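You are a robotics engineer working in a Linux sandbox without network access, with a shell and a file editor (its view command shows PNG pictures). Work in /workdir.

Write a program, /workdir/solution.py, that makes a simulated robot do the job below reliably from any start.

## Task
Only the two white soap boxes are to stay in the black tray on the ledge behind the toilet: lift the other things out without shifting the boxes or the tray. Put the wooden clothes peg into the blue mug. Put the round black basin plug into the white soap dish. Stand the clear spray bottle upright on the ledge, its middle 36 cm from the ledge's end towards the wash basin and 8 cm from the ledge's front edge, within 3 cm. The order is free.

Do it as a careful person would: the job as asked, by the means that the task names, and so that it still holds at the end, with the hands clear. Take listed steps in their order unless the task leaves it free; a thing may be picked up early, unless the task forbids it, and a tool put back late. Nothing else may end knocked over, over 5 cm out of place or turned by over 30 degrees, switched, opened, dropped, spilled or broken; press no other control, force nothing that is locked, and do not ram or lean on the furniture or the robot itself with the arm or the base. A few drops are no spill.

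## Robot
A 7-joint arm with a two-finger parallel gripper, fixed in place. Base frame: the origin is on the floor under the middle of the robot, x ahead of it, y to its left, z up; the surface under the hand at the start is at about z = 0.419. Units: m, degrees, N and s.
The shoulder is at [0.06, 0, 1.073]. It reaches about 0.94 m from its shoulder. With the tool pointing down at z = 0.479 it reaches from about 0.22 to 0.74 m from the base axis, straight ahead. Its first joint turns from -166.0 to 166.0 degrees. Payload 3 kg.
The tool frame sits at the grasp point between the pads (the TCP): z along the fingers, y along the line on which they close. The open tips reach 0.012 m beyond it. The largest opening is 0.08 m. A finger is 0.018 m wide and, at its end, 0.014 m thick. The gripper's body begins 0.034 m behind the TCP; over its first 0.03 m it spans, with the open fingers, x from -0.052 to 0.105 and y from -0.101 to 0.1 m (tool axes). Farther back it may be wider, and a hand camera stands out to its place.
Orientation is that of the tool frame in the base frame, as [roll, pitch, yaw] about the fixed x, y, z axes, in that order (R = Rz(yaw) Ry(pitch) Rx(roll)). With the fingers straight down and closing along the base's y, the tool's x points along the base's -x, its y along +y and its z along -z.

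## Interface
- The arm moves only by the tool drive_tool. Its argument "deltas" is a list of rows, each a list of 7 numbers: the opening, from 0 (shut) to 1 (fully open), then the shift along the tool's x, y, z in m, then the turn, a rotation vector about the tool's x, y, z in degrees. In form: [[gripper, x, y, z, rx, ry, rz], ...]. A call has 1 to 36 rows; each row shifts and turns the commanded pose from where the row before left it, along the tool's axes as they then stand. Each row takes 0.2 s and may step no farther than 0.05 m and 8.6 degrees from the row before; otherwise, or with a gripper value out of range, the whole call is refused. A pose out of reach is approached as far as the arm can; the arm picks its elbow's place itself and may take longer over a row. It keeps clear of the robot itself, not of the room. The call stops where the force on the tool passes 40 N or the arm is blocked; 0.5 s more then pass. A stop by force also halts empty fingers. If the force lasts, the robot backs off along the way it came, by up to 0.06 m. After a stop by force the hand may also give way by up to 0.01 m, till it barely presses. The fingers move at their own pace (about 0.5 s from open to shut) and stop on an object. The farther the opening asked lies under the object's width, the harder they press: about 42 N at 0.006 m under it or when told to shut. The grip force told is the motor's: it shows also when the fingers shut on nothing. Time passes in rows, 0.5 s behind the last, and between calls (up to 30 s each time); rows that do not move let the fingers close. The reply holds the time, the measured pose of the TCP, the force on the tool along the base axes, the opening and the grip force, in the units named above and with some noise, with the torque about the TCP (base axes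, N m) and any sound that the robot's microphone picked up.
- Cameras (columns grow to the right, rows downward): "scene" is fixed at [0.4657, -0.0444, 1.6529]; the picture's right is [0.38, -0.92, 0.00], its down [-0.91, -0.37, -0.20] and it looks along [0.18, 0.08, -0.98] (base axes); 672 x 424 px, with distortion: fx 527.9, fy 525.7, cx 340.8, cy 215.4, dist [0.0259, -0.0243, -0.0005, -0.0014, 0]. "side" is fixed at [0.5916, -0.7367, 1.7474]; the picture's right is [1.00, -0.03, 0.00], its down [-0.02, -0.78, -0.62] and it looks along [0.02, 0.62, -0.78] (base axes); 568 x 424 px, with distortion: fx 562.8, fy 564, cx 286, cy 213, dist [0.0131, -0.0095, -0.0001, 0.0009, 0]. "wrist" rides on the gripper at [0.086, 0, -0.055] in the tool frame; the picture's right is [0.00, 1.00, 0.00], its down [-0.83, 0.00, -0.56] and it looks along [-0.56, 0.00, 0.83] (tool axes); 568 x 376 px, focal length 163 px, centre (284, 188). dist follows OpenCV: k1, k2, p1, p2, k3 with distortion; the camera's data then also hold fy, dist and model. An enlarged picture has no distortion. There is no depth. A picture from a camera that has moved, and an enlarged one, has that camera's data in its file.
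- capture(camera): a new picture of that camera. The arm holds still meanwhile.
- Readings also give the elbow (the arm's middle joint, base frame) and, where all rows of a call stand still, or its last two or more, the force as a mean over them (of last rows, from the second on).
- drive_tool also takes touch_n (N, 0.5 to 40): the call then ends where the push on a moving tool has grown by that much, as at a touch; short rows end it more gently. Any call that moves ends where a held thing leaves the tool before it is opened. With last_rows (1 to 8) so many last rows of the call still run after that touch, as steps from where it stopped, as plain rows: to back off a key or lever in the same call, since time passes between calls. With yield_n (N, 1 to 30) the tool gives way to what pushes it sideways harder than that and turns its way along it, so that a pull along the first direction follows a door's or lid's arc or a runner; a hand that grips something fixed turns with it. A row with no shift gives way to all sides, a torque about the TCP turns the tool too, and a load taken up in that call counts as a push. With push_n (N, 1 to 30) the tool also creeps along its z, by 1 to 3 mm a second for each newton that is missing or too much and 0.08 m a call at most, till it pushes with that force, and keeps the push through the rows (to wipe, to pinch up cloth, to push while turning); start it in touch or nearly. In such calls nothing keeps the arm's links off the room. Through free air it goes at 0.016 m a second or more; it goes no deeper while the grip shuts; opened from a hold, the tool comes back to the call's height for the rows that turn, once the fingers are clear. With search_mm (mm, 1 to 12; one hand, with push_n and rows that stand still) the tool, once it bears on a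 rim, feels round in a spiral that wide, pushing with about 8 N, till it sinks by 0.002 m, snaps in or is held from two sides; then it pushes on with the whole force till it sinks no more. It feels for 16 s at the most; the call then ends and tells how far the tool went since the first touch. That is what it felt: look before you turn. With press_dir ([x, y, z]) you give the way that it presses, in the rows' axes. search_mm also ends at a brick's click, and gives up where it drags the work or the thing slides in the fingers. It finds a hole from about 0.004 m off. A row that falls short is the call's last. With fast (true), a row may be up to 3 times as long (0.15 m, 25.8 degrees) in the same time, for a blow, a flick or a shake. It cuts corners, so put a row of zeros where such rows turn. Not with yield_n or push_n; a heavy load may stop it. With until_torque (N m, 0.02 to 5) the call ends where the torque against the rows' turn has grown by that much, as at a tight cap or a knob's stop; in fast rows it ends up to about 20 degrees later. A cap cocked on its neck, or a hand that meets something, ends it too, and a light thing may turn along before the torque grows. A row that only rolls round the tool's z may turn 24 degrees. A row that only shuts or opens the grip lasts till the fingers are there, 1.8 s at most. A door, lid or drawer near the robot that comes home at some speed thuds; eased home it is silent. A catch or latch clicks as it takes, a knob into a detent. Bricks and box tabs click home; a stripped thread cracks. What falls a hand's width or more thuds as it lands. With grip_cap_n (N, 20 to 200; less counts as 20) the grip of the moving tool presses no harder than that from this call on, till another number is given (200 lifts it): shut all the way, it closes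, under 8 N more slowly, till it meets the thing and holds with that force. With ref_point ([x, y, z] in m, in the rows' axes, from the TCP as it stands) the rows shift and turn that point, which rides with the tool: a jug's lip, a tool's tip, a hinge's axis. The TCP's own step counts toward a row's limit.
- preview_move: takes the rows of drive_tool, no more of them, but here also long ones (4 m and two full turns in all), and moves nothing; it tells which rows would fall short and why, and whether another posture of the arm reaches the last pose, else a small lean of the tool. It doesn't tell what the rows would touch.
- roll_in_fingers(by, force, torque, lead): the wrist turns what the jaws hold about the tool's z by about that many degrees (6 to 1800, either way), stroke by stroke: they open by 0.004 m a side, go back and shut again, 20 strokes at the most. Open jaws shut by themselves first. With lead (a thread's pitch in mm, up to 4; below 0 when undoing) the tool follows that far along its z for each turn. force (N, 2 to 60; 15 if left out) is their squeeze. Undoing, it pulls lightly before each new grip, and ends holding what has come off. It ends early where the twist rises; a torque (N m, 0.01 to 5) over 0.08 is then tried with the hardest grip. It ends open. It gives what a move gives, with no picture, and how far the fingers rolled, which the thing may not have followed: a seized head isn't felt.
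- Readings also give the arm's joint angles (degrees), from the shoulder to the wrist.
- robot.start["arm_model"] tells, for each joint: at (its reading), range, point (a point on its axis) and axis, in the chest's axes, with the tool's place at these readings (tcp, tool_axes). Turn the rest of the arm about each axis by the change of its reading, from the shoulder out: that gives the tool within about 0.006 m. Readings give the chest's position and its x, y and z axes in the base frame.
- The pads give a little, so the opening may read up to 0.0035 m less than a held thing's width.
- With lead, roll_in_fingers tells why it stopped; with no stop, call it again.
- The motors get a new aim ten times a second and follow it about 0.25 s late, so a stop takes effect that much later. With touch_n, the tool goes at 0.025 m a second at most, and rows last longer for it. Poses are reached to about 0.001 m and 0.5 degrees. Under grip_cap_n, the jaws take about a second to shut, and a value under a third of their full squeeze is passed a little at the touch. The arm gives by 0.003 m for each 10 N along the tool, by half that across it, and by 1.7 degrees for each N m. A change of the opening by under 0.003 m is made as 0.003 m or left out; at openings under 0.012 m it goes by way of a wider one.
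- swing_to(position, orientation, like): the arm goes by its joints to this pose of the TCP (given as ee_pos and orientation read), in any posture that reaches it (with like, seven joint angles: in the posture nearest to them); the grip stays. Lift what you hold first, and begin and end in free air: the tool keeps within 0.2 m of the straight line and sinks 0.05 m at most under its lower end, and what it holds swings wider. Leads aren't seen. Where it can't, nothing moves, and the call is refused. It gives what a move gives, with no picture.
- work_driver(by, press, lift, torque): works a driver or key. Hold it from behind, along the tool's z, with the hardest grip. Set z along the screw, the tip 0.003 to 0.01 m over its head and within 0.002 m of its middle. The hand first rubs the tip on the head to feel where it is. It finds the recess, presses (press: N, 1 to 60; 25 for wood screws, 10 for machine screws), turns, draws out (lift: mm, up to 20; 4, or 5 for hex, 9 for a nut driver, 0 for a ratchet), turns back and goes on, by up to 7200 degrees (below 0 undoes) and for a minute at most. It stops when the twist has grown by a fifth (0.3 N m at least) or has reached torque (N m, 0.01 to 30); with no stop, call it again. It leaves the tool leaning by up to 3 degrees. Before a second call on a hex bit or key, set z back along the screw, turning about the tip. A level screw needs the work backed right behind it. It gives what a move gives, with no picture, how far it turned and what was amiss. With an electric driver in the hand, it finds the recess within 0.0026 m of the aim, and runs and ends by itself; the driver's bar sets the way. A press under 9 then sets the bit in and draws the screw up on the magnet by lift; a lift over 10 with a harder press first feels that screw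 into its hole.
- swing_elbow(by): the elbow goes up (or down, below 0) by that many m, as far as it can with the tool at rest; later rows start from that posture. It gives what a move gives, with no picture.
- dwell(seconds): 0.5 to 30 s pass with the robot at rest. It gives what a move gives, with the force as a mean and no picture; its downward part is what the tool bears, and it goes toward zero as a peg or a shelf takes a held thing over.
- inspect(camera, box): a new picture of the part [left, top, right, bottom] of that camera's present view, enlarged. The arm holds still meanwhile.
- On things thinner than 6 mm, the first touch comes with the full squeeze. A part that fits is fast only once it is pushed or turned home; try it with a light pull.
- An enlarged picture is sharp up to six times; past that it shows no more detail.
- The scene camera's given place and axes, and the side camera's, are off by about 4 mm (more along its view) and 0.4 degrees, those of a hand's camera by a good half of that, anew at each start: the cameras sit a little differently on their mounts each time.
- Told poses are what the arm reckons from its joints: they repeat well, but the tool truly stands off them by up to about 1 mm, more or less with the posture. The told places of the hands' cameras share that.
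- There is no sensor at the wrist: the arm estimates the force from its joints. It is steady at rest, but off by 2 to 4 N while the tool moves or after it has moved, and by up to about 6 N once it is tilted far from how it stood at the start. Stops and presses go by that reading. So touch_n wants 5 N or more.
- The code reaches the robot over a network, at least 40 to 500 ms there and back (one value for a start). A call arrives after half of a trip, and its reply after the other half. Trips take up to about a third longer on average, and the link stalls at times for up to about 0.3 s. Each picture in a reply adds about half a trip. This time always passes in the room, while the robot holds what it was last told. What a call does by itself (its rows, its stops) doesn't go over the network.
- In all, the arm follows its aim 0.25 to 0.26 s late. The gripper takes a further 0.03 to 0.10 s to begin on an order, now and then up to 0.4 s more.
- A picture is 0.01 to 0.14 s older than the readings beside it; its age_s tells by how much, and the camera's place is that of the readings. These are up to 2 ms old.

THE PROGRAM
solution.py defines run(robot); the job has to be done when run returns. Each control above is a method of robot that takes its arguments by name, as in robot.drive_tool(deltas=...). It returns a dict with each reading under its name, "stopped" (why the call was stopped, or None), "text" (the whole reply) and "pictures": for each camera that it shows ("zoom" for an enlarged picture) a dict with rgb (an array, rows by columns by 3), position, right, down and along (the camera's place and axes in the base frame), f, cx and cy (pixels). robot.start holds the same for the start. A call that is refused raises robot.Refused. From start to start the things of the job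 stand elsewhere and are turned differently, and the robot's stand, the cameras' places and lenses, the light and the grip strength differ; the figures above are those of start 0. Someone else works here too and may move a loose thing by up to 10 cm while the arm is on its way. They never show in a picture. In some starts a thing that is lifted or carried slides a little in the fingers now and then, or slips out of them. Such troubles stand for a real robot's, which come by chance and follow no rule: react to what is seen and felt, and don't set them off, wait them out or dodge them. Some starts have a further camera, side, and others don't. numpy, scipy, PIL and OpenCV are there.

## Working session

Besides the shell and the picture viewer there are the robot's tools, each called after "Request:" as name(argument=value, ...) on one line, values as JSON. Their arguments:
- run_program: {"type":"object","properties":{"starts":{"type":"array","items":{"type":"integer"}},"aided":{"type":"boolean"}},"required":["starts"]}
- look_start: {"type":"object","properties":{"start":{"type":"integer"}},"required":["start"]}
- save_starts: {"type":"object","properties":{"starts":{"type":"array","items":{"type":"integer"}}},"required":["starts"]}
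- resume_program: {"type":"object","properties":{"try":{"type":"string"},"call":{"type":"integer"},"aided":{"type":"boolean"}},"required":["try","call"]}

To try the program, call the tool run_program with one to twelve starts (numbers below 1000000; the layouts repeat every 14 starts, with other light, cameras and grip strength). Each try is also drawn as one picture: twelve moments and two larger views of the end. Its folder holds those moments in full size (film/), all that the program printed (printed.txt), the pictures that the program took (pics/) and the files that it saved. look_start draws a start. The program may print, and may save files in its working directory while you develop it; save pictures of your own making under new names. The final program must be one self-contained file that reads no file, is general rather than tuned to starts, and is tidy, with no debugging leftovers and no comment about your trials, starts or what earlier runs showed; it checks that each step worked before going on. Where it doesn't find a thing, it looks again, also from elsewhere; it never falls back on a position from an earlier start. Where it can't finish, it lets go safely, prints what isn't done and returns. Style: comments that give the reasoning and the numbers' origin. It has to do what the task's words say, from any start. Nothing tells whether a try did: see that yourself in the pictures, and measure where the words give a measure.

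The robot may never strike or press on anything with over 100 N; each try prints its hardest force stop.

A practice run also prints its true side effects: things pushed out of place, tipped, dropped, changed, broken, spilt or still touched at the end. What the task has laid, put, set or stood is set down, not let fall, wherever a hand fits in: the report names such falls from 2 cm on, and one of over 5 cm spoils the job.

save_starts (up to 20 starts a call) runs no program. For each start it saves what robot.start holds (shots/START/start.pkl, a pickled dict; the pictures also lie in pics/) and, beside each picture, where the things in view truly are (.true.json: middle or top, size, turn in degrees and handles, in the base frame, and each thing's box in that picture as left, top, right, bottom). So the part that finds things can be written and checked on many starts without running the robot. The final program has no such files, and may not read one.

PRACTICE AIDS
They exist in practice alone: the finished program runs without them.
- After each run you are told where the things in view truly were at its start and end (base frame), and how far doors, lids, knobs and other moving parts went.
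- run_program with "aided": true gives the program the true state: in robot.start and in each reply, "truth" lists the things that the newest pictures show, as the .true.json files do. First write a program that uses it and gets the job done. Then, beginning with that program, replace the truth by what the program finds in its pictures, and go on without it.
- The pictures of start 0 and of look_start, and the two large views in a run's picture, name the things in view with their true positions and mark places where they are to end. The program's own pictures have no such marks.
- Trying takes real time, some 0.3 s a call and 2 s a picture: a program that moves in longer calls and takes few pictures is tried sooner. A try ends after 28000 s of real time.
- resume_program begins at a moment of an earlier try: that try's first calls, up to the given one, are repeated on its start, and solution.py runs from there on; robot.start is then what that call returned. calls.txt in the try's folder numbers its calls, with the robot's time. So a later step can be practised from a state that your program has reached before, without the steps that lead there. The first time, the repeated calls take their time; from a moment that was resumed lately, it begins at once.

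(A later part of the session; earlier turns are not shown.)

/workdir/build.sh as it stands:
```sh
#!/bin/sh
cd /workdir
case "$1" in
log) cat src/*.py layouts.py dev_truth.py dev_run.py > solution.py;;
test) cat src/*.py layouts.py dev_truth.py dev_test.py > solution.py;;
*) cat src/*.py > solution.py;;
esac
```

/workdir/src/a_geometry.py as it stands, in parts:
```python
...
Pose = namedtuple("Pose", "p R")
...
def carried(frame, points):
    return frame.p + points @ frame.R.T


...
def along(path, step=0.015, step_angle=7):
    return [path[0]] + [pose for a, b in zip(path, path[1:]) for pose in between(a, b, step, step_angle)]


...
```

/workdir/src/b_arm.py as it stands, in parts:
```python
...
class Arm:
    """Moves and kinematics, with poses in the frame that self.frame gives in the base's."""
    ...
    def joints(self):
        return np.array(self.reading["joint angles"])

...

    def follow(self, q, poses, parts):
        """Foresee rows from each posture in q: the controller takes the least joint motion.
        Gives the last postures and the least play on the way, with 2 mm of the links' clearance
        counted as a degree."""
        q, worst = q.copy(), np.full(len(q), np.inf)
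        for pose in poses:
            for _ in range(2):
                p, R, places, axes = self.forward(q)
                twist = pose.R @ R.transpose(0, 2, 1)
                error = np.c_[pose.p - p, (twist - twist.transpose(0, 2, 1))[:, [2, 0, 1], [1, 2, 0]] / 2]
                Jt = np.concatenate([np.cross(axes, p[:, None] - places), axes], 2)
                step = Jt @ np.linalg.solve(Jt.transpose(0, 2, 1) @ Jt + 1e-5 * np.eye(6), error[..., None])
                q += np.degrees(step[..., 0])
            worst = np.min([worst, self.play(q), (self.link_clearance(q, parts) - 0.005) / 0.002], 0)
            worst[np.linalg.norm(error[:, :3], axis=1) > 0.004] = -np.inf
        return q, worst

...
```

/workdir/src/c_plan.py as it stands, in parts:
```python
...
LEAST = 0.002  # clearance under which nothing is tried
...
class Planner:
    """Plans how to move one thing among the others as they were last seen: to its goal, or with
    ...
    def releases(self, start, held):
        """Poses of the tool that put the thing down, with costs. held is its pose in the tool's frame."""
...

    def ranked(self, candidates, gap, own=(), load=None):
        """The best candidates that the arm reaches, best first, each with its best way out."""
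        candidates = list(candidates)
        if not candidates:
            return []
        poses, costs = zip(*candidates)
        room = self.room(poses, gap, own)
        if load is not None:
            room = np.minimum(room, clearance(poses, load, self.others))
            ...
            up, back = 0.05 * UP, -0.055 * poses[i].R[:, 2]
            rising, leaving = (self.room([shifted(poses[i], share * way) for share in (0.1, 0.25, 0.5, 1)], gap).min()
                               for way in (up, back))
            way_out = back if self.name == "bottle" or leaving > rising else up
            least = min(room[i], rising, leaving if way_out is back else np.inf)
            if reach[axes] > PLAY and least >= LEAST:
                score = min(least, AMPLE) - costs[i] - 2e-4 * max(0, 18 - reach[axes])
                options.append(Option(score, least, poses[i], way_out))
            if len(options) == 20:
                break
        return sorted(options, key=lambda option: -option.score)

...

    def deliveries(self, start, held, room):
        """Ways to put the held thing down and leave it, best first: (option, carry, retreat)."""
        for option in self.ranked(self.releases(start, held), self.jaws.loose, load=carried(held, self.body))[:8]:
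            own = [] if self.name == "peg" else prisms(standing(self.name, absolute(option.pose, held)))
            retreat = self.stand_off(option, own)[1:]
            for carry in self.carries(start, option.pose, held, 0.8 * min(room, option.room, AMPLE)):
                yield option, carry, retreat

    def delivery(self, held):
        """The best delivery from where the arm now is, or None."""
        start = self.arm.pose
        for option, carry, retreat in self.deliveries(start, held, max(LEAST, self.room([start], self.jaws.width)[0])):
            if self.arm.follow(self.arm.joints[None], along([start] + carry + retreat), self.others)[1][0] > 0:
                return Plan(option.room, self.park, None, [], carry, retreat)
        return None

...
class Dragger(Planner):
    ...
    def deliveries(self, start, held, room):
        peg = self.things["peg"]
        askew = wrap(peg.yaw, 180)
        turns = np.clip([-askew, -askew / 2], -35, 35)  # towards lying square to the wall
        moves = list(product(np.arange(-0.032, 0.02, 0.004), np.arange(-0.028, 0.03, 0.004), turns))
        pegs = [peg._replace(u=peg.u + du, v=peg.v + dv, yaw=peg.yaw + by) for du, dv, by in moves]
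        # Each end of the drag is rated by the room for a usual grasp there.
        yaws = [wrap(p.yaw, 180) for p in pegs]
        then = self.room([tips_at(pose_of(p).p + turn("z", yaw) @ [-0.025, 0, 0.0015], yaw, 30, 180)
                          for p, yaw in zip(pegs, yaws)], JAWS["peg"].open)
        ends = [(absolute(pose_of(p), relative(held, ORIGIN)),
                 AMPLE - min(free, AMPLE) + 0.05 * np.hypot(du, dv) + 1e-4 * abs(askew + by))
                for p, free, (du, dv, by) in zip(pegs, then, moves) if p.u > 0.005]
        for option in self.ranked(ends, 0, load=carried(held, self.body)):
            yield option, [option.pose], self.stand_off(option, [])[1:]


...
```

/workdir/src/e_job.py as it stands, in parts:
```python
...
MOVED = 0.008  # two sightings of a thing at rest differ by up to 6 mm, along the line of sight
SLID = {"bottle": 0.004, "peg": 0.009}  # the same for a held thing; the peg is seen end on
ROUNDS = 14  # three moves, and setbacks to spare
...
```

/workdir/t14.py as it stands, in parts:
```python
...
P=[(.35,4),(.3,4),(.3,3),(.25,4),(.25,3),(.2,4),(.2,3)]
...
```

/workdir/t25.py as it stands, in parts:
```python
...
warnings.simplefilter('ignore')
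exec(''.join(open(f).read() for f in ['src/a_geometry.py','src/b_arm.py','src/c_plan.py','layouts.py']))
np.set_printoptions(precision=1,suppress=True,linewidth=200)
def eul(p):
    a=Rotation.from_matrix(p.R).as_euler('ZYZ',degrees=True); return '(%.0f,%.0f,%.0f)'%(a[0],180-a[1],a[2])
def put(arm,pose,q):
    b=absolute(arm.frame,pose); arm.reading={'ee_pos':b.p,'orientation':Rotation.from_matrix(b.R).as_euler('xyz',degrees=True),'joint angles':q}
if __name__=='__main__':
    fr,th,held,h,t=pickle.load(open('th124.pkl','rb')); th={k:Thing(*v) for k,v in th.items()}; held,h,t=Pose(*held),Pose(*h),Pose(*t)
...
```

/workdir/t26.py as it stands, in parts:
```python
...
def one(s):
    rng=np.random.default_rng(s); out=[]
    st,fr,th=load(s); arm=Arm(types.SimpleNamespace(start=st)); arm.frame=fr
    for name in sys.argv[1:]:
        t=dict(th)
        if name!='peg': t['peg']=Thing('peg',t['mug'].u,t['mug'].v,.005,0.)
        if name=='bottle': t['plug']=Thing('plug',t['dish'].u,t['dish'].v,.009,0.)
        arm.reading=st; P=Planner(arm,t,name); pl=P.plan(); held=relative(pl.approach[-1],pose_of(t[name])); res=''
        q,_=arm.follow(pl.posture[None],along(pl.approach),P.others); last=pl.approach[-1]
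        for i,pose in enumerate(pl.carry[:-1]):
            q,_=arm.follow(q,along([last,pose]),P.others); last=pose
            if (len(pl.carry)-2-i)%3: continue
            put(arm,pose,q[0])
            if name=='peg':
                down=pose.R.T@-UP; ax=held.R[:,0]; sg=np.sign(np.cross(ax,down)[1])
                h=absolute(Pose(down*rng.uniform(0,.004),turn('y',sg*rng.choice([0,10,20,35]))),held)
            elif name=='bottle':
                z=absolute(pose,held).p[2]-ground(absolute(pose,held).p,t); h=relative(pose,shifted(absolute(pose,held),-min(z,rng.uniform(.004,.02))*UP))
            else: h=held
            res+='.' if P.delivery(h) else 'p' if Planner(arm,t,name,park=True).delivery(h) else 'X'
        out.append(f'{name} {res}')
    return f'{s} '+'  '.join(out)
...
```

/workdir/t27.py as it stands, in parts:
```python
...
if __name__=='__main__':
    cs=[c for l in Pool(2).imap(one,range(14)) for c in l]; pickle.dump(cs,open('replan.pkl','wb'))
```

```bash
cd /workdir && python3 - <<'E'
def sub(p,*pairs):
    s=open(p).read()
    for a,b in pairs:
        assert s.count(a)==1,(p,a,s.count(a))
        s=s.replace(a,b)
    open(p,'w').write(s)
sub('src/b_arm.py',
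('''    def follow(self, q, poses, parts):
        """Foresee rows from each posture in q: the controller takes the least joint motion.
        Gives the last postures and the least play on the way, with 2 mm of the links' clearance
        counted as a degree."""''','''    def follow(self, q, poses, parts, lag=0.004):
        """Foresee rows from each posture in q: the controller takes the least joint motion.
        Gives the last postures and the least play on the way, with 2 mm of the links' clearance
        counted as a degree. A tool that lags behind is out of reach or near a singular posture."""'''),
('axis=1) > 0.004] = -np.inf','axis=1) > lag] = -np.inf'))
sub('src/c_plan.py',
('def ranked(self, candidates, gap, own=(), load=None):','def ranked(self, candidates, gap, own=(), load=None, count=20):'),
('if len(options) == 20:','if len(options) == count:'),
('''    def deliveries(self, start, held, room):
        """Ways to put the held thing down and leave it, best first: (option, carry, retreat)."""
        for option in self.ranked(self.releases(start, held), self.jaws.loose, load=carried(held, self.body))[:8]:
''','''    def deliveries(self, start, held, room, count=8):
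        """Ways to put the held thing down and leave it, best first: (option, carry, retreat)."""
        load = carried(held, self.body)
        for option in self.ranked(self.releases(start, held), self.jaws.loose, load=load, count=count + 12)[:count]:
'''),
('''        """The best delivery from where the arm now is, or None."""
        start = self.arm.pose
        for option, carry, retreat in self.deliveries(start, held, max(LEAST, self.room([start], self.jaws.width)[0])):
            if self.arm.follow(self.arm.joints[None], along([start] + carry + retreat), self.others)[1][0] > 0:
''','''        """The best delivery from where the arm now is, or None. The posture can't be chosen any more,
        so far more releases are tried, and any that the arm can just follow will do."""
        start, q = self.arm.pose, self.arm.joints[None]
        room = max(LEAST, self.room([start], self.jaws.width)[0])
        for option, carry, retreat in self.deliveries(start, held, room, count=80):
            if self.arm.follow(q, along([start] + carry + retreat), self.others, lag=0.012)[1][0] > 0:
'''))
sub('src/e_job.py',('"peg": 0.009}  # the same for a held thing; the peg is seen end on','"peg": 0.012}  # the same for a held thing; only its width tells the peg\'s distance'))
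E
cat > t29.py <<'E'
from t25 import *
from multiprocessing import Pool
def one(c):
    s,i,dr,pose,q,h,rel=c
    st,fr,t=load(s); arm=Arm(types.SimpleNamespace(start=st)); arm.frame=fr; P=Planner(arm,t,'peg'); pose,h=Pose(*pose),Pose(*h); put(arm,pose,q)
    t0=time.process_time(); pl=P.delivery(h)
    return '%d/%d d%d %s %.0fs'%(s,i,dr,'%s %.1f'%(eul(pl.carry[-1]),1000*pl.room) if pl else 'NONE',time.process_time()-t0)
if __name__=='__main__': print('; '.join(Pool(2).map(one,pickle.load(open('replan.pkl','rb')))))
E
OMP_NUM_THREADS=1 python3 t29.py; python3 t25.py | grep delivery
```

```text
0/8 d0 (-50,20,0) 5.3 3s; 0/11 d35 (-10,15,0) 4.1 4s; 0/14 d35 (-20,15,0) 4.2 5s; 0/20 d10 (-50,20,0) 9.1 3s; 0/23 d35 (-10,15,0) 4.7 3s; 1/2 d35 (-50,20,180) 9.4 2s; 1/5 d35 (-40,25,180) 8.5 2s; 1/20 d35 (-40,30,180) 9.8 3s; 1/23 d35 (-50,15,180) 6.6 1s; 2/14 d35 (-30,15,0) 4.5 4s; 4/0 d35 (-50,25,180) 8.7 2s; 4/21 d35 (-60,25,180) 8.0 3s; 5/3 d35 (-60,20,180) 9.4 2s; 5/6 d35 (-60,20,180) 9.3 2s; 5/27 d35 (60,15,180) 8.2 2s; 6/11 d35 (-20,15,0) 4.2 5s; 6/14 d35 (-40,15,0) 4.2 6s; 6/17 d10 (-40,20,0) 9.3 4s; 6/26 d35 (-10,15,0) 4.7 5s; 8/3 d35 (-30,15,0) 4.5 5s; 8/9 d35 (-20,15,0) 4.4 4s; 8/18 d35 (-40,15,0) 4.3 5s; 10/23 d35 (-30,15,180) 6.5 1s; 11/1 d35 (-30,15,0) 4.6 5s; 11/19 d35 (-40,15,0) 4.3 5s; 11/25 d35 (-30,15,0) 4.4 3s; 12/0 d35 (-40,25,0) 9.9 3s; 12/3 d35 (-40,25,0) 9.9 4s; 13/0 d35 (-40,25,0) 9.8 3s; 13/3 d35 (-40,25,0) 9.8 3s; 13/12 d35 (-40,25,0) 9.6 3s
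delivery True park False
delivery True park False
```

```bash
cd /workdir && python3 - <<'E'
p='src/c_plan.py'; s=open(p).read()
s=s.replace('''    def deliveries(self, start, held, room):
        peg =''','''    def deliveries(self, start, held, room, count=20):
        peg =''').replace("self.ranked(ends, 0, load=carried(held, self.body))","self.ranked(ends, 0, load=carried(held, self.body), count=count)")
open(p,'w').write(s)
E
awk 'length>120{print FILENAME":"FNR": "length}' src/*.py; sed -i 's/default_rng(s); out/default_rng(s+100); out/; s/Pool(4)/Pool(2)/' t26.py; OMP_NUM_THREADS=1 python3 t26.py peg; python3 t12.py 1 0 | cut -c1-200; ./build.sh; python3 -c "import solution"; cp solution.py bak/final_v3.py; md5sum solution.py; diff bak/final_v2.py solution.py | grep -c '^>'
```

```text
0 peg .............
1 peg .............
2 peg .............
3 peg .............
4 peg ...............
5 peg ...............
6 peg .............
7 peg ..............
8 peg ...............
9 peg ..............
10 peg .............
11 peg ..............
12 peg .............
13 peg .............
0 (16,-109,-3) drag 3.8->(12,-133,0) 7.5; (8,-153,-13) 5.0; (5,-149,-23) 6.7; (8,-153,8) 4.2; (15,-111,-8) drag 4.5->(11,-135,0) 6.5; (7,-151,7) 3.8; (46,-109,1) drag 3.1->(14,-129,0) 4.1; (10,-156,8)
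79c02e6d7b0205e9421a1887f7224ff4  solution.py
17
```

Request:
run_program(starts=[126,127,128,129,131,132,133,134,135,137,138,139], aided=false)

```text
start 126: the program ran to its end; ended at 318 s after 271 calls; force stops 0; side effects: none; picture: runs/024_start126/film.png
truly, at the start (base frame, m): clothes peg middle [0.665, 0.211, 0.598], turned 0.0 degrees; mug middle [0.728, -0.199, 0.636], turned 0.0 degrees; plain spray bottle middle [0.755, 0.3, 0.675], turned -110.0 degrees; toilet ledge top [0.713, -0.11, 0.589], turned -90.0 degrees; basin plug middle [0.745, 0.215, 0.608], turned -90.0 degrees; soap dish middle [0.7, -0.099, 0.601], turned 0.0 degrees; flush button middle [0.735, -0.14, 0.998], slid to -0.0 (shut 0.0, open 0.012); dispenser lid middle [0.725, -0.344, 0.771], turned -125.0 degrees
truly, at the end (base frame, m): clothes peg middle [0.729, -0.201, 0.632], turned 167.0 degrees; mug middle [0.728, -0.199, 0.636], turned 0.0 degrees; plain spray bottle middle [0.712, -0.011, 0.671], turned -92.0 degrees; toilet ledge top [0.713, -0.11, 0.589], turned -90.0 degrees; basin plug middle [0.706, -0.1, 0.613], turned -140.0 degrees; soap dish middle [0.7, -0.099, 0.601], turned 0.0 degrees; plain spray trigger middle [0.713, 0.014, 0.763], turned to -0.0 degrees (shut 0.0, open 22.0); plain spray head middle [0.713, -0.005, 0.695], turned -92.0 degrees; soap box middle [0.675, 0.282, 0.61], turned 0.0 degrees; soap box middle [0.675, 0.148, 0.61], turned 0.0 degrees; tray middle [0.692, 0.217, 0.597], turned -90.0 degrees; flush button middle [0.735, -0.14, 0.998], slid to -0.0 (shut 0.0, open 0.012); hand spray trigger middle [0.61, 0.252, 0.465], turned to -0.0 degrees (shut 0.0, open 10.0); hand spray middle [0.568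, 0.252, 0.445], turned -90.0 degrees
truly, parts that move: flush button slides from 0 (shut) to 12 (open) mm: -0 at the start, -0 to -0 on the way, -0 at the end; dispenser key slides from 0 (shut) to 8 (open) mm: -0 at the start, -0 to -0 on the way, -0 at the end; beige jaw turns from 0 (shut) to 16 (open) degrees: -0 at the start, -0 to -0 on the way, -0 at the end; plain spray trigger turns from 0 (shut) to 22 (open) degrees: -0 at the start, -0 to -0 on the way, -0 at the end; hand spray trigger turns from 0 (shut) to 10 (open) degrees: -0 at the start, -0 to -0 on the way, -0 at the end; angle valve knob turns from 0 (shut) to 90 (open) degrees: 90 at the start, 90 to 90 on the way, 90 at the end; toilet lid turns from 0 (shut) to 99 (open) degrees: -0 at the start, -0 to -0 on the way, -0 at the end; toilet seat turns from 0 (shut) to 97 (open) degrees: -0 at the start, -0 to -0 on the way, -0 at the end
Setback: the peg isn't where it was.
Done: only the soap boxes are left in the tray.

start 127: the program ran to its end; ended at 293 s after 256 calls; force stops 0; side effects: none; picture: runs/024_start127/film.png
truly, at the start (base frame, m): clothes peg middle [0.356, 0.655, 0.598], turned 45.0 degrees; mug middle [0.692, 0.408, 0.636], turned 45.0 degrees; plain spray bottle middle [0.357, 0.781, 0.675], turned -65.0 degrees; toilet ledge top [0.617, 0.462, 0.589], turned -45.0 degrees; basin plug middle [0.41, 0.714, 0.608], turned -45.0 degrees; soap dish middle [0.602, 0.459, 0.601], turned 45.0 degrees; flush button middle [0.654, 0.456, 0.998], slid to -0.0 (shut 0.0, open 0.012); plain spray head middle [0.354, 0.787, 0.699], turned -65.0 degrees
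truly, at the end (base frame, m): clothes peg middle [0.688, 0.408, 0.631], turned -147.0 degrees; mug middle [0.692, 0.408, 0.636], turned 45.0 degrees; plain spray bottle middle [0.548, 0.534, 0.671], turned -80.0 degrees; toilet ledge top [0.617, 0.462, 0.589], turned -45.0 degrees; basin plug middle [0.6, 0.46, 0.613], turned -95.0 degrees; soap dish middle [0.602, 0.459, 0.601], turned 45.0 degrees; plain spray trigger middle [0.543, 0.559, 0.763], turned to -0.0 degrees (shut 0.0, open 22.0); plain spray head middle [0.547, 0.54, 0.695], turned -80.0 degrees; soap box middle [0.313, 0.712, 0.61], turned 45.0 degrees; soap box middle [0.408, 0.617, 0.61], turned 45.0 degrees; tray middle [0.371, 0.678, 0.597], turned -45.0 degrees; flush button middle [0.654, 0.456, 0.998], slid to -0.0 (shut 0.0, open 0.012); hand spray trigger middle [0.288, 0.645, 0.465], turned to -0.0 degrees (shut 0.0, open 10.0); hand spray middle [0.259, 0.615, 0.445], turned -45.0 degrees
truly, parts that move: flush button slides from 0 (shut) to 12 (open) mm: -0 at the start, -0 to -0 on the way, -0 at the end; plain spray trigger turns from 0 (shut) to 22 (open) degrees: -0 at the start, -0 to -0 on the way, -0 at the end; beige jaw turns from 0 (shut) to 16 (open) degrees: -0 at the start, -0 to -0 on the way, -0 at the end; dispenser key slides from 0 (shut) to 8 (open) mm: -0 at the start, -0 to -0 on the way, -0 at the end; hand spray trigger turns from 0 (shut) to 10 (open) degrees: -0 at the start, -0 to -0 on the way, -0 at the end; angle valve knob turns from 0 (shut) to 90 (open) degrees: 90 at the start, 90 to 90 on the way, 90 at the end; toilet lid turns from 0 (shut) to 99 (open) degrees: -0 at the start, -0 to -0 on the way, -0 at the end; toilet seat turns from 0 (shut)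 to 97 (open) degrees: -0 at the start, -0 to -0 on the way, -0 at the end
Done: only the soap boxes are left in the tray.

start 128: the program ran to its end; ended at 344 s after 252 calls; force stops 0; side effects: none; picture: runs/024_start128/film.png
truly, at the start (base frame, m): clothes peg middle [0.665, 0.211, 0.598], turned 0.0 degrees; mug middle [0.728, -0.209, 0.636], turned 0.0 degrees; plain spray bottle middle [0.755, 0.3, 0.675], turned -110.0 degrees; toilet ledge top [0.714, -0.11, 0.589], turned -90.0 degrees; basin plug middle [0.745, 0.215, 0.608], turned -90.0 degrees; soap dish middle [0.7, -0.109, 0.601], turned 0.0 degrees; flush button middle [0.735, -0.14, 0.998], slid to -0.0 (shut 0.0, open 0.012); dispenser lid middle [0.725, -0.354, 0.771], turned -125.0 degrees
truly, at the end (base frame, m): clothes peg middle [0.727, -0.211, 0.631], turned 157.0 degrees; mug middle [0.728, -0.209, 0.636], turned 0.0 degrees; plain spray bottle middle [0.713, -0.01, 0.671], turned -95.0 degrees; toilet ledge top [0.714, -0.11, 0.589], turned -90.0 degrees; basin plug middle [0.698, -0.106, 0.613], turned -140.0 degrees; soap dish middle [0.7, -0.109, 0.601], turned 0.0 degrees; plain spray trigger middle [0.716, 0.015, 0.763], turned to -0.0 degrees (shut 0.0, open 22.0); plain spray head middle [0.714, -0.004, 0.695], turned -95.0 degrees; soap box middle [0.675, 0.282, 0.61], turned 0.0 degrees; soap box middle [0.675, 0.148, 0.61], turned 0.0 degrees; tray middle [0.692, 0.217, 0.597], turned -90.0 degrees; flush button middle [0.735, -0.14, 0.998], slid to -0.0 (shut 0.0, open 0.012); hand spray trigger middle [0.61, 0.252, 0.465], turned to -0.0 degrees (shut 0.0, open 10.0); hand spray middle [0.568, 0.252, 0.445], turned -90.0 degrees
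truly, parts that move: flush button slides from 0 (shut) to 12 (open) mm: -0 at the start, -0 to -0 on the way, -0 at the end; dispenser key slides from 0 (shut) to 8 (open) mm: -0 at the start, -0 to -0 on the way, -0 at the end; beige jaw turns from 0 (shut) to 16 (open) degrees: -0 at the start, -0 to -0 on the way, -0 at the end; hand spray trigger turns from 0 (shut) to 10 (open) degrees: -0 at the start, -0 to -0 on the way, -0 at the end; plain spray trigger turns from 0 (shut) to 22 (open) degrees: -0 at the start, -0 to -0 on the way, -0 at the end; angle valve knob turns from 0 (shut) to 90 (open) degrees: 90 at the start, 90 to 90 on the way, 90 at the end; toilet lid turns from 0 (shut) to 99 (open) degrees: -0 at the start, -0 to -0 on the way, -0 at the end; toilet seat turns from 0 (shut) to 97 (open) degrees: -0 at the start, -0 to -0 on the way, -0 at the end
Done: only the soap boxes are left in the tray.

start 129: the program ran to its end; ended at 264 s after 260 calls; force stops 0; side effects: none; picture: runs/024_start129/film.png
truly, at the start (base frame, m): clothes peg middle [0.765, 0.161, 0.598], turned 0.0 degrees; mug middle [0.828, -0.293, 0.636], turned 0.0 degrees; plain spray bottle middle [0.855, 0.25, 0.675], turned -110.0 degrees; toilet ledge top [0.813, -0.16, 0.589], turned -90.0 degrees; basin plug middle [0.845, 0.165, 0.608], turned -90.0 degrees; soap dish middle [0.789, -0.194, 0.601], turned 180.0 degrees
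truly, at the end (base frame, m): clothes peg middle [0.815, -0.306, 0.633], turned 80.0 degrees; mug middle [0.828, -0.293, 0.636], turned 0.0 degrees; plain spray bottle middle [0.813, -0.061, 0.671], turned -124.0 degrees; toilet ledge top [0.813, -0.16, 0.589], turned -90.0 degrees; basin plug middle [0.789, -0.193, 0.613], turned -130.0 degrees; soap dish middle [0.789, -0.194, 0.601], turned 180.0 degrees; plain spray trigger middle [0.827, -0.04, 0.763], turned to -0.0 degrees (shut 0.0, open 22.0); plain spray head middle [0.816, -0.056, 0.695], turned -124.0 degrees; soap box middle [0.775, 0.232, 0.61], turned 0.0 degrees; soap box middle [0.775, 0.098, 0.61], turned 0.0 degrees; tray middle [0.792, 0.167, 0.597], turned -90.0 degrees; flush button middle [0.835, -0.19, 0.998], slid to -0.0 (shut 0.0, open 0.012); hand spray trigger middle [0.71, 0.202, 0.465], turned to -0.0 degrees (shut 0.0, open 10.0); hand spray middle [0.668, 0.202, 0.445], turned -90.0 degrees
truly, parts that move: flush button slides from 0 (shut) to 12 (open) mm: -0 at the start, -0 to -0 on the way, -0 at the end; dispenser key slides from 0 (shut) to 8 (open) mm: -0 at the start, -0 to -0 on the way, -0 at the end; beige jaw turns from 0 (shut) to 16 (open) degrees: -0 at the start, -0 to -0 on the way, -0 at the end; plain spray trigger turns from 0 (shut) to 22 (open) degrees: -0 at the start, -0 to -0 on the way, -0 at the end; hand spray trigger turns from 0 (shut) to 10 (open) degrees: -0 at the start, -0 to -0 on the way, -0 at the end; angle valve knob turns from 0 (shut) to 90 (open) degrees: 90 at the start, 90 to 90 on the way, 90 at the end; toilet lid turns from 0 (shut) to 99 (open) degrees: -0 at the start, -0 to -0 on the way, -0 at the end; toilet seat turns from 0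 (shut) to 97 (open) degrees: -0 at the start, -0 to -0 on the way, -0 at the end
Done: only the soap boxes are left in the tray.

start 131: the program ran to its end; ended at 338 s after 259 calls; force stops 0; side effects: none; picture: runs/024_start131/film.png
truly, at the start (base frame, m): clothes peg middle [0.32, 0.62, 0.598], turned 45.0 degrees; mug middle [0.66, 0.335, 0.636], turned 45.0 degrees; plain spray bottle middle [0.321, 0.746, 0.675], turned -65.0 degrees; toilet ledge top [0.582, 0.427, 0.589], turned -45.0 degrees; basin plug middle [0.374, 0.679, 0.608], turned -45.0 degrees; soap dish middle [0.569, 0.386, 0.601], turned 45.0 degrees; dispenser lid middle [0.76, 0.23, 0.771], turned -80.0 degrees; flush button middle [0.618, 0.421, 0.998], slid to -0.0 (shut 0.0, open 0.012); dispenser key middle [0.715, 0.222, 0.639], slid to -0.0 (shut 0.0, open 0.008); wall soap dispenser middle [0.753, 0.229, 0.677], turned -80.0 degrees
truly, at the end (base frame, m): clothes peg middle [0.66, 0.331, 0.631], turned -151.0 degrees; mug middle [0.66, 0.335, 0.636], turned 45.0 degrees; plain spray bottle middle [0.512, 0.497, 0.671], turned -69.0 degrees; toilet ledge top [0.582, 0.427, 0.589], turned -45.0 degrees; basin plug middle [0.567, 0.385, 0.613], turned -94.0 degrees; soap dish middle [0.569, 0.386, 0.601], turned 45.0 degrees; plain spray trigger middle [0.503, 0.52, 0.763], turned to -0.0 degrees (shut 0.0, open 22.0); plain spray head middle [0.51, 0.502, 0.695], turned -69.0 degrees; soap box middle [0.278, 0.677, 0.61], turned 45.0 degrees; soap box middle [0.372, 0.582, 0.61], turned 45.0 degrees; tray middle [0.336, 0.643, 0.597], turned -45.0 degrees; flush button middle [0.618, 0.421, 0.998], slid to -0.0 (shut 0.0, open 0.012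); hand spray trigger middle [0.253, 0.609, 0.465], turned to -0.0 degrees (shut 0.0, open 10.0); hand spray middle [0.223, 0.58, 0.445], turned -45.0 degrees
truly, parts that move: flush button slides from 0 (shut) to 12 (open) mm: -0 at the start, -0 to -0 on the way, -0 at the end; dispenser key slides from 0 (shut) to 8 (open) mm: -0 at the start, -0 to -0 on the way, -0 at the end; beige jaw turns from 0 (shut) to 16 (open) degrees: -0 at the start, -0 to -0 on the way, -0 at the end; hand spray trigger turns from 0 (shut) to 10 (open) degrees: -0 at the start, -0 to -0 on the way, -0 at the end; plain spray trigger turns from 0 (shut) to 22 (open) degrees: -0 at the start, -0 to -0 on the way, -0 at the end; angle valve knob turns from 0 (shut) to 90 (open) degrees: 90 at the start, 90 to 90 on the way, 90 at the end; toilet lid turns from 0 (shut) to 99 (open) degrees: -0 at the start, -0 to -0 on the way, -0 at the end; toilet seat turns from 0 (shut) to 97 (open) degrees: -0 at the start, -0 to -0 on the way, -0 at the end
Done: only the soap boxes are left in the tray.

start 132: the program ran to its end; ended at 294 s after 266 calls; force stops 0; side effects: none; picture: runs/024_start132/film.png
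truly, at the start (base frame, m): clothes peg middle [0.665, 0.211, 0.598], turned 0.0 degrees; mug middle [0.701, -0.23, 0.636], turned 0.0 degrees; plain spray bottle middle [0.755, 0.3, 0.675], turned -110.0 degrees; toilet ledge top [0.713, -0.11, 0.589], turned -90.0 degrees; basin plug middle [0.745, 0.215, 0.608], turned -90.0 degrees; soap dish middle [0.731, -0.119, 0.601], turned -15.0 degrees; plain spray head middle [0.757, 0.305, 0.699], turned -110.0 degrees; plain spray trigger middle [0.764, 0.323, 0.767], turned to -0.0 degrees (shut 0.0, open 22.0); beige jaw middle [0.661, 0.219, 0.598], turned to -0.0 degrees (shut 0.0, open 16.0); soap box middle [0.675, 0.148, 0.61], turned 0.0 degrees; soap box middle [0.675, 0.282, 0.61], turned 0.0 degrees
truly, at the end (base frame, m): clothes peg middle [0.696, -0.231, 0.63], turned 158.0 degrees; mug middle [0.701, -0.23, 0.636], turned 0.0 degrees; plain spray bottle middle [0.713, -0.011, 0.671], turned -95.0 degrees; toilet ledge top [0.713, -0.11, 0.589], turned -90.0 degrees; basin plug middle [0.717, -0.117, 0.613], turned -70.0 degrees; soap dish middle [0.731, -0.119, 0.601], turned -15.0 degrees; plain spray trigger middle [0.715, 0.014, 0.763], turned to -0.0 degrees (shut 0.0, open 22.0); plain spray head middle [0.713, -0.005, 0.695], turned -95.0 degrees; soap box middle [0.675, 0.282, 0.61], turned 0.0 degrees; soap box middle [0.675, 0.148, 0.61], turned 0.0 degrees; tray middle [0.692, 0.217, 0.597], turned -90.0 degrees; flush button middle [0.735, -0.14, 0.998], slid to -0.0 (shut 0.0, open 0.012); hand spray middle [0.568, 0.252, 0.445], turned -90.0 degrees
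truly, parts that move: plain spray trigger turns from 0 (shut) to 22 (open) degrees: -0 at the start, -0 to -0 on the way, -0 at the end; beige jaw turns from 0 (shut) to 16 (open) degrees: -0 at the start, -0 to -0 on the way, -0 at the end; flush button slides from 0 (shut) to 12 (open) mm: -0 at the start, -0 to -0 on the way, -0 at the end; dispenser key slides from 0 (shut) to 8 (open) mm: -0 at the start, -0 to -0 on the way, -0 at the end; angle valve knob turns from 0 (shut) to 90 (open) degrees: 90 at the start, 90 to 90 on the way, 90 at the end; toilet lid turns from 0 (shut) to 99 (open) degrees: -0 at the start, -0 to -0 on the way, -0 at the end; toilet seat turns from 0 (shut) to 97 (open) degrees: -0 at the start, -0 to -0 on the way, -0 at the end
Carrying the bottle: it slid in the fingers.
Carrying the bottle: it slid in the fingers.
Carrying the bottle: it slid in the fingers.
Done: only the soap boxes are left in the tray.

start 133: the program ran to its end; ended at 291 s after 280 calls; force stops 0; side effects: none; picture: runs/024_start133/film.png
truly, at the start (base frame, m): clothes peg middle [0.356, 0.655, 0.598], turned 45.0 degrees; mug middle [0.72, 0.396, 0.636], turned -132.0 degrees; plain spray bottle middle [0.357, 0.781, 0.675], turned -65.0 degrees; toilet ledge top [0.618, 0.462, 0.589], turned -45.0 degrees; basin plug middle [0.41, 0.714, 0.608], turned -45.0 degrees; soap dish middle [0.607, 0.424, 0.601], turned 45.0 degrees; flush button middle [0.654, 0.456, 0.998], slid to -0.0 (shut 0.0, open 0.012); dispenser lid middle [0.798, 0.268, 0.771], turned -80.0 degrees
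truly, at the end (base frame, m): clothes peg middle [0.73, 0.412, 0.619], turned 20.0 degrees; mug middle [0.72, 0.396, 0.636], turned -132.0 degrees; plain spray bottle middle [0.548, 0.531, 0.671], turned -80.0 degrees; toilet ledge top [0.618, 0.462, 0.589], turned -45.0 degrees; basin plug middle [0.61, 0.426, 0.613], turned -75.0 degrees; soap dish middle [0.608, 0.424, 0.601], turned 45.0 degrees; plain spray trigger middle [0.543, 0.555, 0.763], turned to -0.0 degrees (shut 0.0, open 22.0); plain spray head middle [0.546, 0.537, 0.695], turned -80.0 degrees; soap box middle [0.313, 0.712, 0.61], turned 45.0 degrees; soap box middle [0.408, 0.617, 0.61], turned 45.0 degrees; tray middle [0.371, 0.678, 0.597], turned -45.0 degrees; flush button middle [0.654, 0.456, 0.998], slid to -0.0 (shut 0.0, open 0.012); hand spray middle [0.259, 0.615, 0.445], turned -45.0 degrees
truly, parts that move: flush button slides from 0 (shut) to 12 (open) mm: -0 at the start, -0 to -0 on the way, -0 at the end; dispenser key slides from 0 (shut) to 8 (open) mm: -0 at the start, -0 to -0 on the way, -0 at the end; plain spray trigger turns from 0 (shut) to 22 (open) degrees: -0 at the start, -0 to -0 on the way, -0 at the end; beige jaw turns from 0 (shut) to 16 (open) degrees: -0 at the start, -0 to -0 on the way, -0 at the end; angle valve knob turns from 0 (shut) to 90 (open) degrees: 90 at the start, 90 to 90 on the way, 90 at the end; toilet lid turns from 0 (shut) to 99 (open) degrees: -0 at the start, -0 to -0 on the way, -0 at the end; toilet seat turns from 0 (shut) to 97 (open) degrees: -0 at the start, -0 to -0 on the way, -0 at the end
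Setback: the peg isn't where it was.
Done: only the soap boxes are left in the tray.

start 134: the program ran to its end; ended at 342 s after 264 calls; force stops 0; side effects: none; picture: runs/024_start134/film.png
truly, at the start (base frame, m): clothes peg middle [0.715, 0.211, 0.598], turned 0.0 degrees; mug middle [0.778, -0.265, 0.636], turned 0.0 degrees; plain spray bottle middle [0.805, 0.3, 0.675], turned -110.0 degrees; toilet ledge top [0.763, -0.11, 0.589], turned -90.0 degrees; basin plug middle [0.795, 0.215, 0.608], turned -90.0 degrees; soap dish middle [0.75, -0.128, 0.601], turned 95.0 degrees; flush button middle [0.785, -0.14, 0.998], slid to -0.0 (shut 0.0, open 0.012); dispenser lid middle [0.775, -0.41, 0.771], turned -125.0 degrees
truly, at the end (base frame, m): clothes peg middle [0.774, -0.264, 0.63], turned 158.0 degrees; mug middle [0.778, -0.265, 0.636], turned 0.0 degrees; plain spray bottle middle [0.761, -0.011, 0.671], turned -119.0 degrees; toilet ledge top [0.763, -0.11, 0.589], turned -90.0 degrees; basin plug middle [0.751, -0.127, 0.613], turned -125.0 degrees; soap dish middle [0.75, -0.128, 0.601], turned 95.0 degrees; plain spray trigger middle [0.773, 0.011, 0.763], turned to -0.0 degrees (shut 0.0, open 22.0); plain spray head middle [0.763, -0.005, 0.695], turned -119.0 degrees; soap box middle [0.725, 0.282, 0.61], turned 0.0 degrees; soap box middle [0.725, 0.148, 0.61], turned 0.0 degrees; tray middle [0.742, 0.217, 0.597], turned -90.0 degrees; flush button middle [0.785, -0.14, 0.998], slid to -0.0 (shut 0.0, open 0.012); hand spray trigger middle [0.66, 0.252, 0.465], turned to -0.0 degrees (shut 0.0, open 10.0); hand spray middle [0.618, 0.252, 0.445], turned -90.0 degrees
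truly, parts that move: flush button slides from 0 (shut) to 12 (open) mm: -0 at the start, -0 to -0 on the way, -0 at the end; dispenser key slides from 0 (shut) to 8 (open) mm: -0 at the start, -0 to -0 on the way, -0 at the end; beige jaw turns from 0 (shut) to 16 (open) degrees: -0 at the start, -0 to -0 on the way, -0 at the end; plain spray trigger turns from 0 (shut) to 22 (open) degrees: -0 at the start, -0 to -0 on the way, -0 at the end; hand spray trigger turns from 0 (shut) to 10 (open) degrees: -0 at the start, -0 to -0 on the way, -0 at the end; angle valve knob turns from 0 (shut) to 90 (open) degrees: 90 at the start, 90 to 90 on the way, 90 at the end; toilet lid turns from 0 (shut) to 99 (open) degrees: -0 at the start, -0 to -0 on the way, -0 at the end; toilet seat turns from 0 (shut) to 97 (open) degrees: -0 at the start, -0 to -0 on the way, -0 at the end
Done: only the soap boxes are left in the tray.

start 135: the program ran to its end; ended at 265 s after 259 calls; force stops 0; side effects: none; picture: runs/024_start135/film.png
truly, at the start (base frame, m): clothes peg middle [0.62, -0.321, 0.598], turned -45.0 degrees; mug middle [0.333, -0.696, 0.636], turned -45.0 degrees; plain spray bottle middle [0.746, -0.322, 0.675], turned -155.0 degrees; toilet ledge top [0.427, -0.582, 0.589], turned -135.0 degrees; basin plug middle [0.679, -0.375, 0.608], turned -135.0 degrees; soap dish middle [0.406, -0.59, 0.601], turned -1.0 degrees; flush button middle [0.42, -0.618, 0.998], slid to -0.0 (shut 0.0, open 0.012); dispenser lid middle [0.228, -0.797, 0.771], turned -170.0 degrees; dispenser key middle [0.22, -0.752, 0.639], slid to -0.0 (shut 0.0, open 0.008); soap box middle [0.582, -0.373, 0.61], turned -45.0 degrees
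truly, at the end (base frame, m): clothes peg middle [0.331, -0.7, 0.632], turned 96.0 degrees; mug middle [0.333, -0.696, 0.636], turned -45.0 degrees; plain spray bottle middle [0.498, -0.509, 0.671], turned -145.0 degrees; toilet ledge top [0.427, -0.582, 0.589], turned -135.0 degrees; basin plug middle [0.407, -0.588, 0.613], turned 180.0 degrees; soap dish middle [0.406, -0.59, 0.601], turned -1.0 degrees; plain spray trigger middle [0.519, -0.495, 0.763], turned to -0.0 degrees (shut 0.0, open 22.0); plain spray head middle [0.503, -0.506, 0.695], turned -145.0 degrees; soap box middle [0.677, -0.278, 0.61], turned -45.0 degrees; soap box middle [0.582, -0.373, 0.61], turned -45.0 degrees; tray middle [0.643, -0.336, 0.597], turned -135.0 degrees; flush button middle [0.42, -0.618, 0.998], slid to -0.0 (shut 0.0, open 0.012); hand spray middle [0.58, -0.223, 0.445], turned -135.0 degrees
truly, parts that move: flush button slides from 0 (shut) to 12 (open) mm: -0 at the start, -0 to -0 on the way, -0 at the end; dispenser key slides from 0 (shut) to 8 (open) mm: -0 at the start, -0 to -0 on the way, -0 at the end; beige jaw turns from 0 (shut) to 16 (open) degrees: -0 at the start, -0 to -0 on the way, -0 at the end; plain spray trigger turns from 0 (shut) to 22 (open) degrees: -0 at the start, -0 to -0 on the way, -0 at the end; angle valve knob turns from 0 (shut) to 90 (open) degrees: 90 at the start, 90 to 90 on the way, 90 at the end; toilet lid turns from 0 (shut) to 99 (open) degrees: -0 at the start, -0 to -0 on the way, -0 at the end; toilet seat turns from 0 (shut) to 97 (open) degrees: -0 at the start, -0 to -0 on the way, -0 at the end
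Done: only the soap boxes are left in the tray.

start 137: the program ran to its end; ended at 280 s after 263 calls; force stops 0; side effects: none; picture: runs/024_start137/film.png
truly, at the start (base frame, m): clothes peg middle [0.715, 0.211, 0.598], turned 0.0 degrees; mug middle [0.778, -0.257, 0.636], turned 0.0 degrees; plain spray bottle middle [0.805, 0.3, 0.675], turned -110.0 degrees; toilet ledge top [0.763, -0.11, 0.589], turned -90.0 degrees; basin plug middle [0.795, 0.215, 0.608], turned -90.0 degrees; soap dish middle [0.717, -0.122, 0.601], turned 92.0 degrees
truly, at the end (base frame, m): clothes peg middle [0.774, -0.261, 0.631], turned 150.0 degrees; mug middle [0.778, -0.257, 0.636], turned 0.0 degrees; plain spray bottle middle [0.761, -0.012, 0.671], turned -119.0 degrees; toilet ledge top [0.763, -0.11, 0.589], turned -90.0 degrees; basin plug middle [0.714, -0.123, 0.613], turned -110.0 degrees; soap dish middle [0.717, -0.122, 0.601], turned 92.0 degrees; plain spray trigger middle [0.773, 0.01, 0.763], turned to -0.0 degrees (shut 0.0, open 22.0); plain spray head middle [0.764, -0.007, 0.695], turned -119.0 degrees; soap box middle [0.725, 0.282, 0.61], turned 0.0 degrees; soap box middle [0.725, 0.148, 0.61], turned 0.0 degrees; tray middle [0.742, 0.217, 0.597], turned -90.0 degrees; flush button middle [0.785, -0.14, 0.998], slid to -0.0 (shut 0.0, open 0.012); hand spray trigger middle [0.66, 0.252, 0.465], turned to -0.0 degrees (shut 0.0, open 10.0); hand spray middle [0.618, 0.252, 0.445], turned -90.0 degrees
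truly, parts that move: plain spray trigger turns from 0 (shut) to 22 (open) degrees: -0 at the start, -0 to -0 on the way, -0 at the end; beige jaw turns from 0 (shut) to 16 (open) degrees: -0 at the start, -0 to -0 on the way, -0 at the end; flush button slides from 0 (shut) to 12 (open) mm: -0 at the start, -0 to -0 on the way, -0 at the end; dispenser key slides from 0 (shut) to 8 (open) mm: -0 at the start, -0 to -0 on the way, -0 at the end; hand spray trigger turns from 0 (shut) to 10 (open) degrees: -0 at the start, -0 to -0 on the way, -0 at the end; angle valve knob turns from 0 (shut) to 90 (open) degrees: 90 at the start, 90 to 90 on the way, 90 at the end; toilet lid turns from 0 (shut) to 99 (open) degrees: -0 at the start, -0 to -0 on the way, -0 at the end; toilet seat turns from 0 (shut) to 97 (open) degrees: -0 at the start, -0 to -0 on the way, -0 at the end
Done: only the soap boxes are left in the tray.

start 138: the program ran to its end; ended at 303 s after 307 calls; force stops 0; side effects: none; picture: runs/024_start138/film.png
truly, at the start (base frame, m): clothes peg middle [0.497, 0.372, 0.598], turned 45.0 degrees; mug middle [0.831, 0.128, 0.636], turned 45.0 degrees; plain spray bottle middle [0.498, 0.499, 0.675], turned -65.0 degrees; toilet ledge top [0.759, 0.18, 0.589], turned -45.0 degrees; basin plug middle [0.551, 0.432, 0.608], turned -45.0 degrees; soap dish middle [0.741, 0.178, 0.601], turned 45.0 degrees; plain spray head middle [0.496, 0.504, 0.699], turned -65.0 degrees; plain spray trigger middle [0.488, 0.521, 0.767], turned to -0.0 degrees (shut 0.0, open 22.0); soap box middle [0.454, 0.429, 0.61], turned 45.0 degrees; beige jaw middle [0.49, 0.375, 0.598], turned to -0.0 degrees (shut 0.0, open 16.0)
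truly, at the end (base frame, m): clothes peg middle [0.832, 0.125, 0.631], turned -149.0 degrees; mug middle [0.831, 0.128, 0.636], turned 45.0 degrees; plain spray bottle middle [0.688, 0.249, 0.671], turned -59.0 degrees; toilet ledge top [0.759, 0.18, 0.589], turned -45.0 degrees; basin plug middle [0.739, 0.18, 0.613], turned -95.0 degrees; soap dish middle [0.741, 0.179, 0.601], turned 45.0 degrees; plain spray trigger middle [0.675, 0.27, 0.763], turned to -0.0 degrees (shut 0.0, open 22.0); plain spray head middle [0.685, 0.254, 0.695], turned -59.0 degrees; soap box middle [0.454, 0.429, 0.61], turned 45.0 degrees; soap box middle [0.549, 0.335, 0.61], turned 45.0 degrees; tray middle [0.512, 0.396, 0.597], turned -45.0 degrees; flush button middle [0.795, 0.173, 0.998], slid to -0.0 (shut 0.0, open 0.012); hand spray trigger middle [0.429, 0.362, 0.465], turned to -0.0 degrees (shut 0.0, open 10.0); hand spray middle [0.4, 0.333, 0.445], turned -45.0 degrees
truly, parts that move: plain spray trigger turns from 0 (shut) to 22 (open) degrees: -0 at the start, -0 to -0 on the way, -0 at the end; beige jaw turns from 0 (shut) to 16 (open) degrees: -0 at the start, -0 to -0 on the way, -0 at the end; flush button slides from 0 (shut) to 12 (open) mm: -0 at the start, -0 to -0 on the way, -0 at the end; dispenser key slides from 0 (shut) to 8 (open) mm: -0 at the start, -0 to -0 on the way, -0 at the end; hand spray trigger turns from 0 (shut) to 10 (open) degrees: -0 at the start, -0 to -0 on the way, -0 at the end; angle valve knob turns from 0 (shut) to 90 (open) degrees: 90 at the start, 90 to 90 on the way, 90 at the end; toilet lid turns from 0 (shut) to 99 (open) degrees: -0 at the start, -0 to -0 on the way, -0 at the end; toilet seat turns from 0 (shut) to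 97 (open) degrees: -0 at the start, -0 to -0 on the way, -0 at the end
Carrying the bottle: it slid in the fingers.
Carrying the bottle: it slid in the fingers.
Done: only the soap boxes are left in the tray.

start 139: the program ran to its end; ended at 439 s after 349 calls; force stops 0; side effects: none; picture: runs/024_start139/film.png
truly, at the start (base frame, m): clothes peg middle [0.497, 0.372, 0.598], turned 45.0 degrees; mug middle [0.831, 0.128, 0.636], turned 45.0 degrees; plain spray bottle middle [0.498, 0.499, 0.675], turned -65.0 degrees; toilet ledge top [0.759, 0.18, 0.589], turned -45.0 degrees; basin plug middle [0.551, 0.432, 0.608], turned -45.0 degrees; soap dish middle [0.741, 0.178, 0.601], turned 45.0 degrees; flush button middle [0.795, 0.173, 0.998], slid to -0.0 (shut 0.0, open 0.012)
truly, at the end (base frame, m): clothes peg middle [0.839, 0.116, 0.632], turned 161.0 degrees; mug middle [0.831, 0.128, 0.636], turned 45.0 degrees; plain spray bottle middle [0.69, 0.251, 0.671], turned -55.0 degrees; toilet ledge top [0.759, 0.18, 0.589], turned -45.0 degrees; basin plug middle [0.738, 0.18, 0.613], turned -94.0 degrees; soap dish middle [0.741, 0.179, 0.601], turned 45.0 degrees; plain spray trigger middle [0.676, 0.271, 0.763], turned to -0.0 degrees (shut 0.0, open 22.0); plain spray head middle [0.687, 0.256, 0.695], turned -55.0 degrees; soap box middle [0.455, 0.429, 0.61], turned 45.0 degrees; soap box middle [0.549, 0.335, 0.61], turned 45.0 degrees; tray middle [0.513, 0.395, 0.597], turned -45.0 degrees; flush button middle [0.795, 0.173, 0.998], slid to -0.0 (shut 0.0, open 0.012); hand spray trigger middle [0.429, 0.362, 0.465], turned to -0.0 degrees (shut 0.0, open 10.0); hand spray middle [0.4, 0.333, 0.445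], turned -45.0 degrees
truly, parts that move: flush button slides from 0 (shut) to 12 (open) mm: -0 at the start, -0 to -0 on the way, -0 at the end; dispenser key slides from 0 (shut) to 8 (open) mm: -0 at the start, -0 to -0 on the way, -0 at the end; beige jaw turns from 0 (shut) to 16 (open) degrees: -0 at the start, -0 to -0 on the way, -0 at the end; hand spray trigger turns from 0 (shut) to 10 (open) degrees: -0 at the start, -0 to -0 on the way, -0 at the end; plain spray trigger turns from 0 (shut) to 22 (open) degrees: -0 at the start, -0 to -0 on the way, -0 at the end; angle valve knob turns from 0 (shut) to 90 (open) degrees: 90 at the start, 90 to 90 on the way, 90 at the end; toilet lid turns from 0 (shut) to 99 (open) degrees: -0 at the start, -0 to -0 on the way, -0 at the end; toilet seat turns from 0 (shut) to 97 (open) degrees: -0 at the start, -0 to -0 on the way, -0 at the end
Setback: the peg isn't where it was.
Setback: the peg isn't where it was.
Done: only the soap boxes are left in the tray.
```

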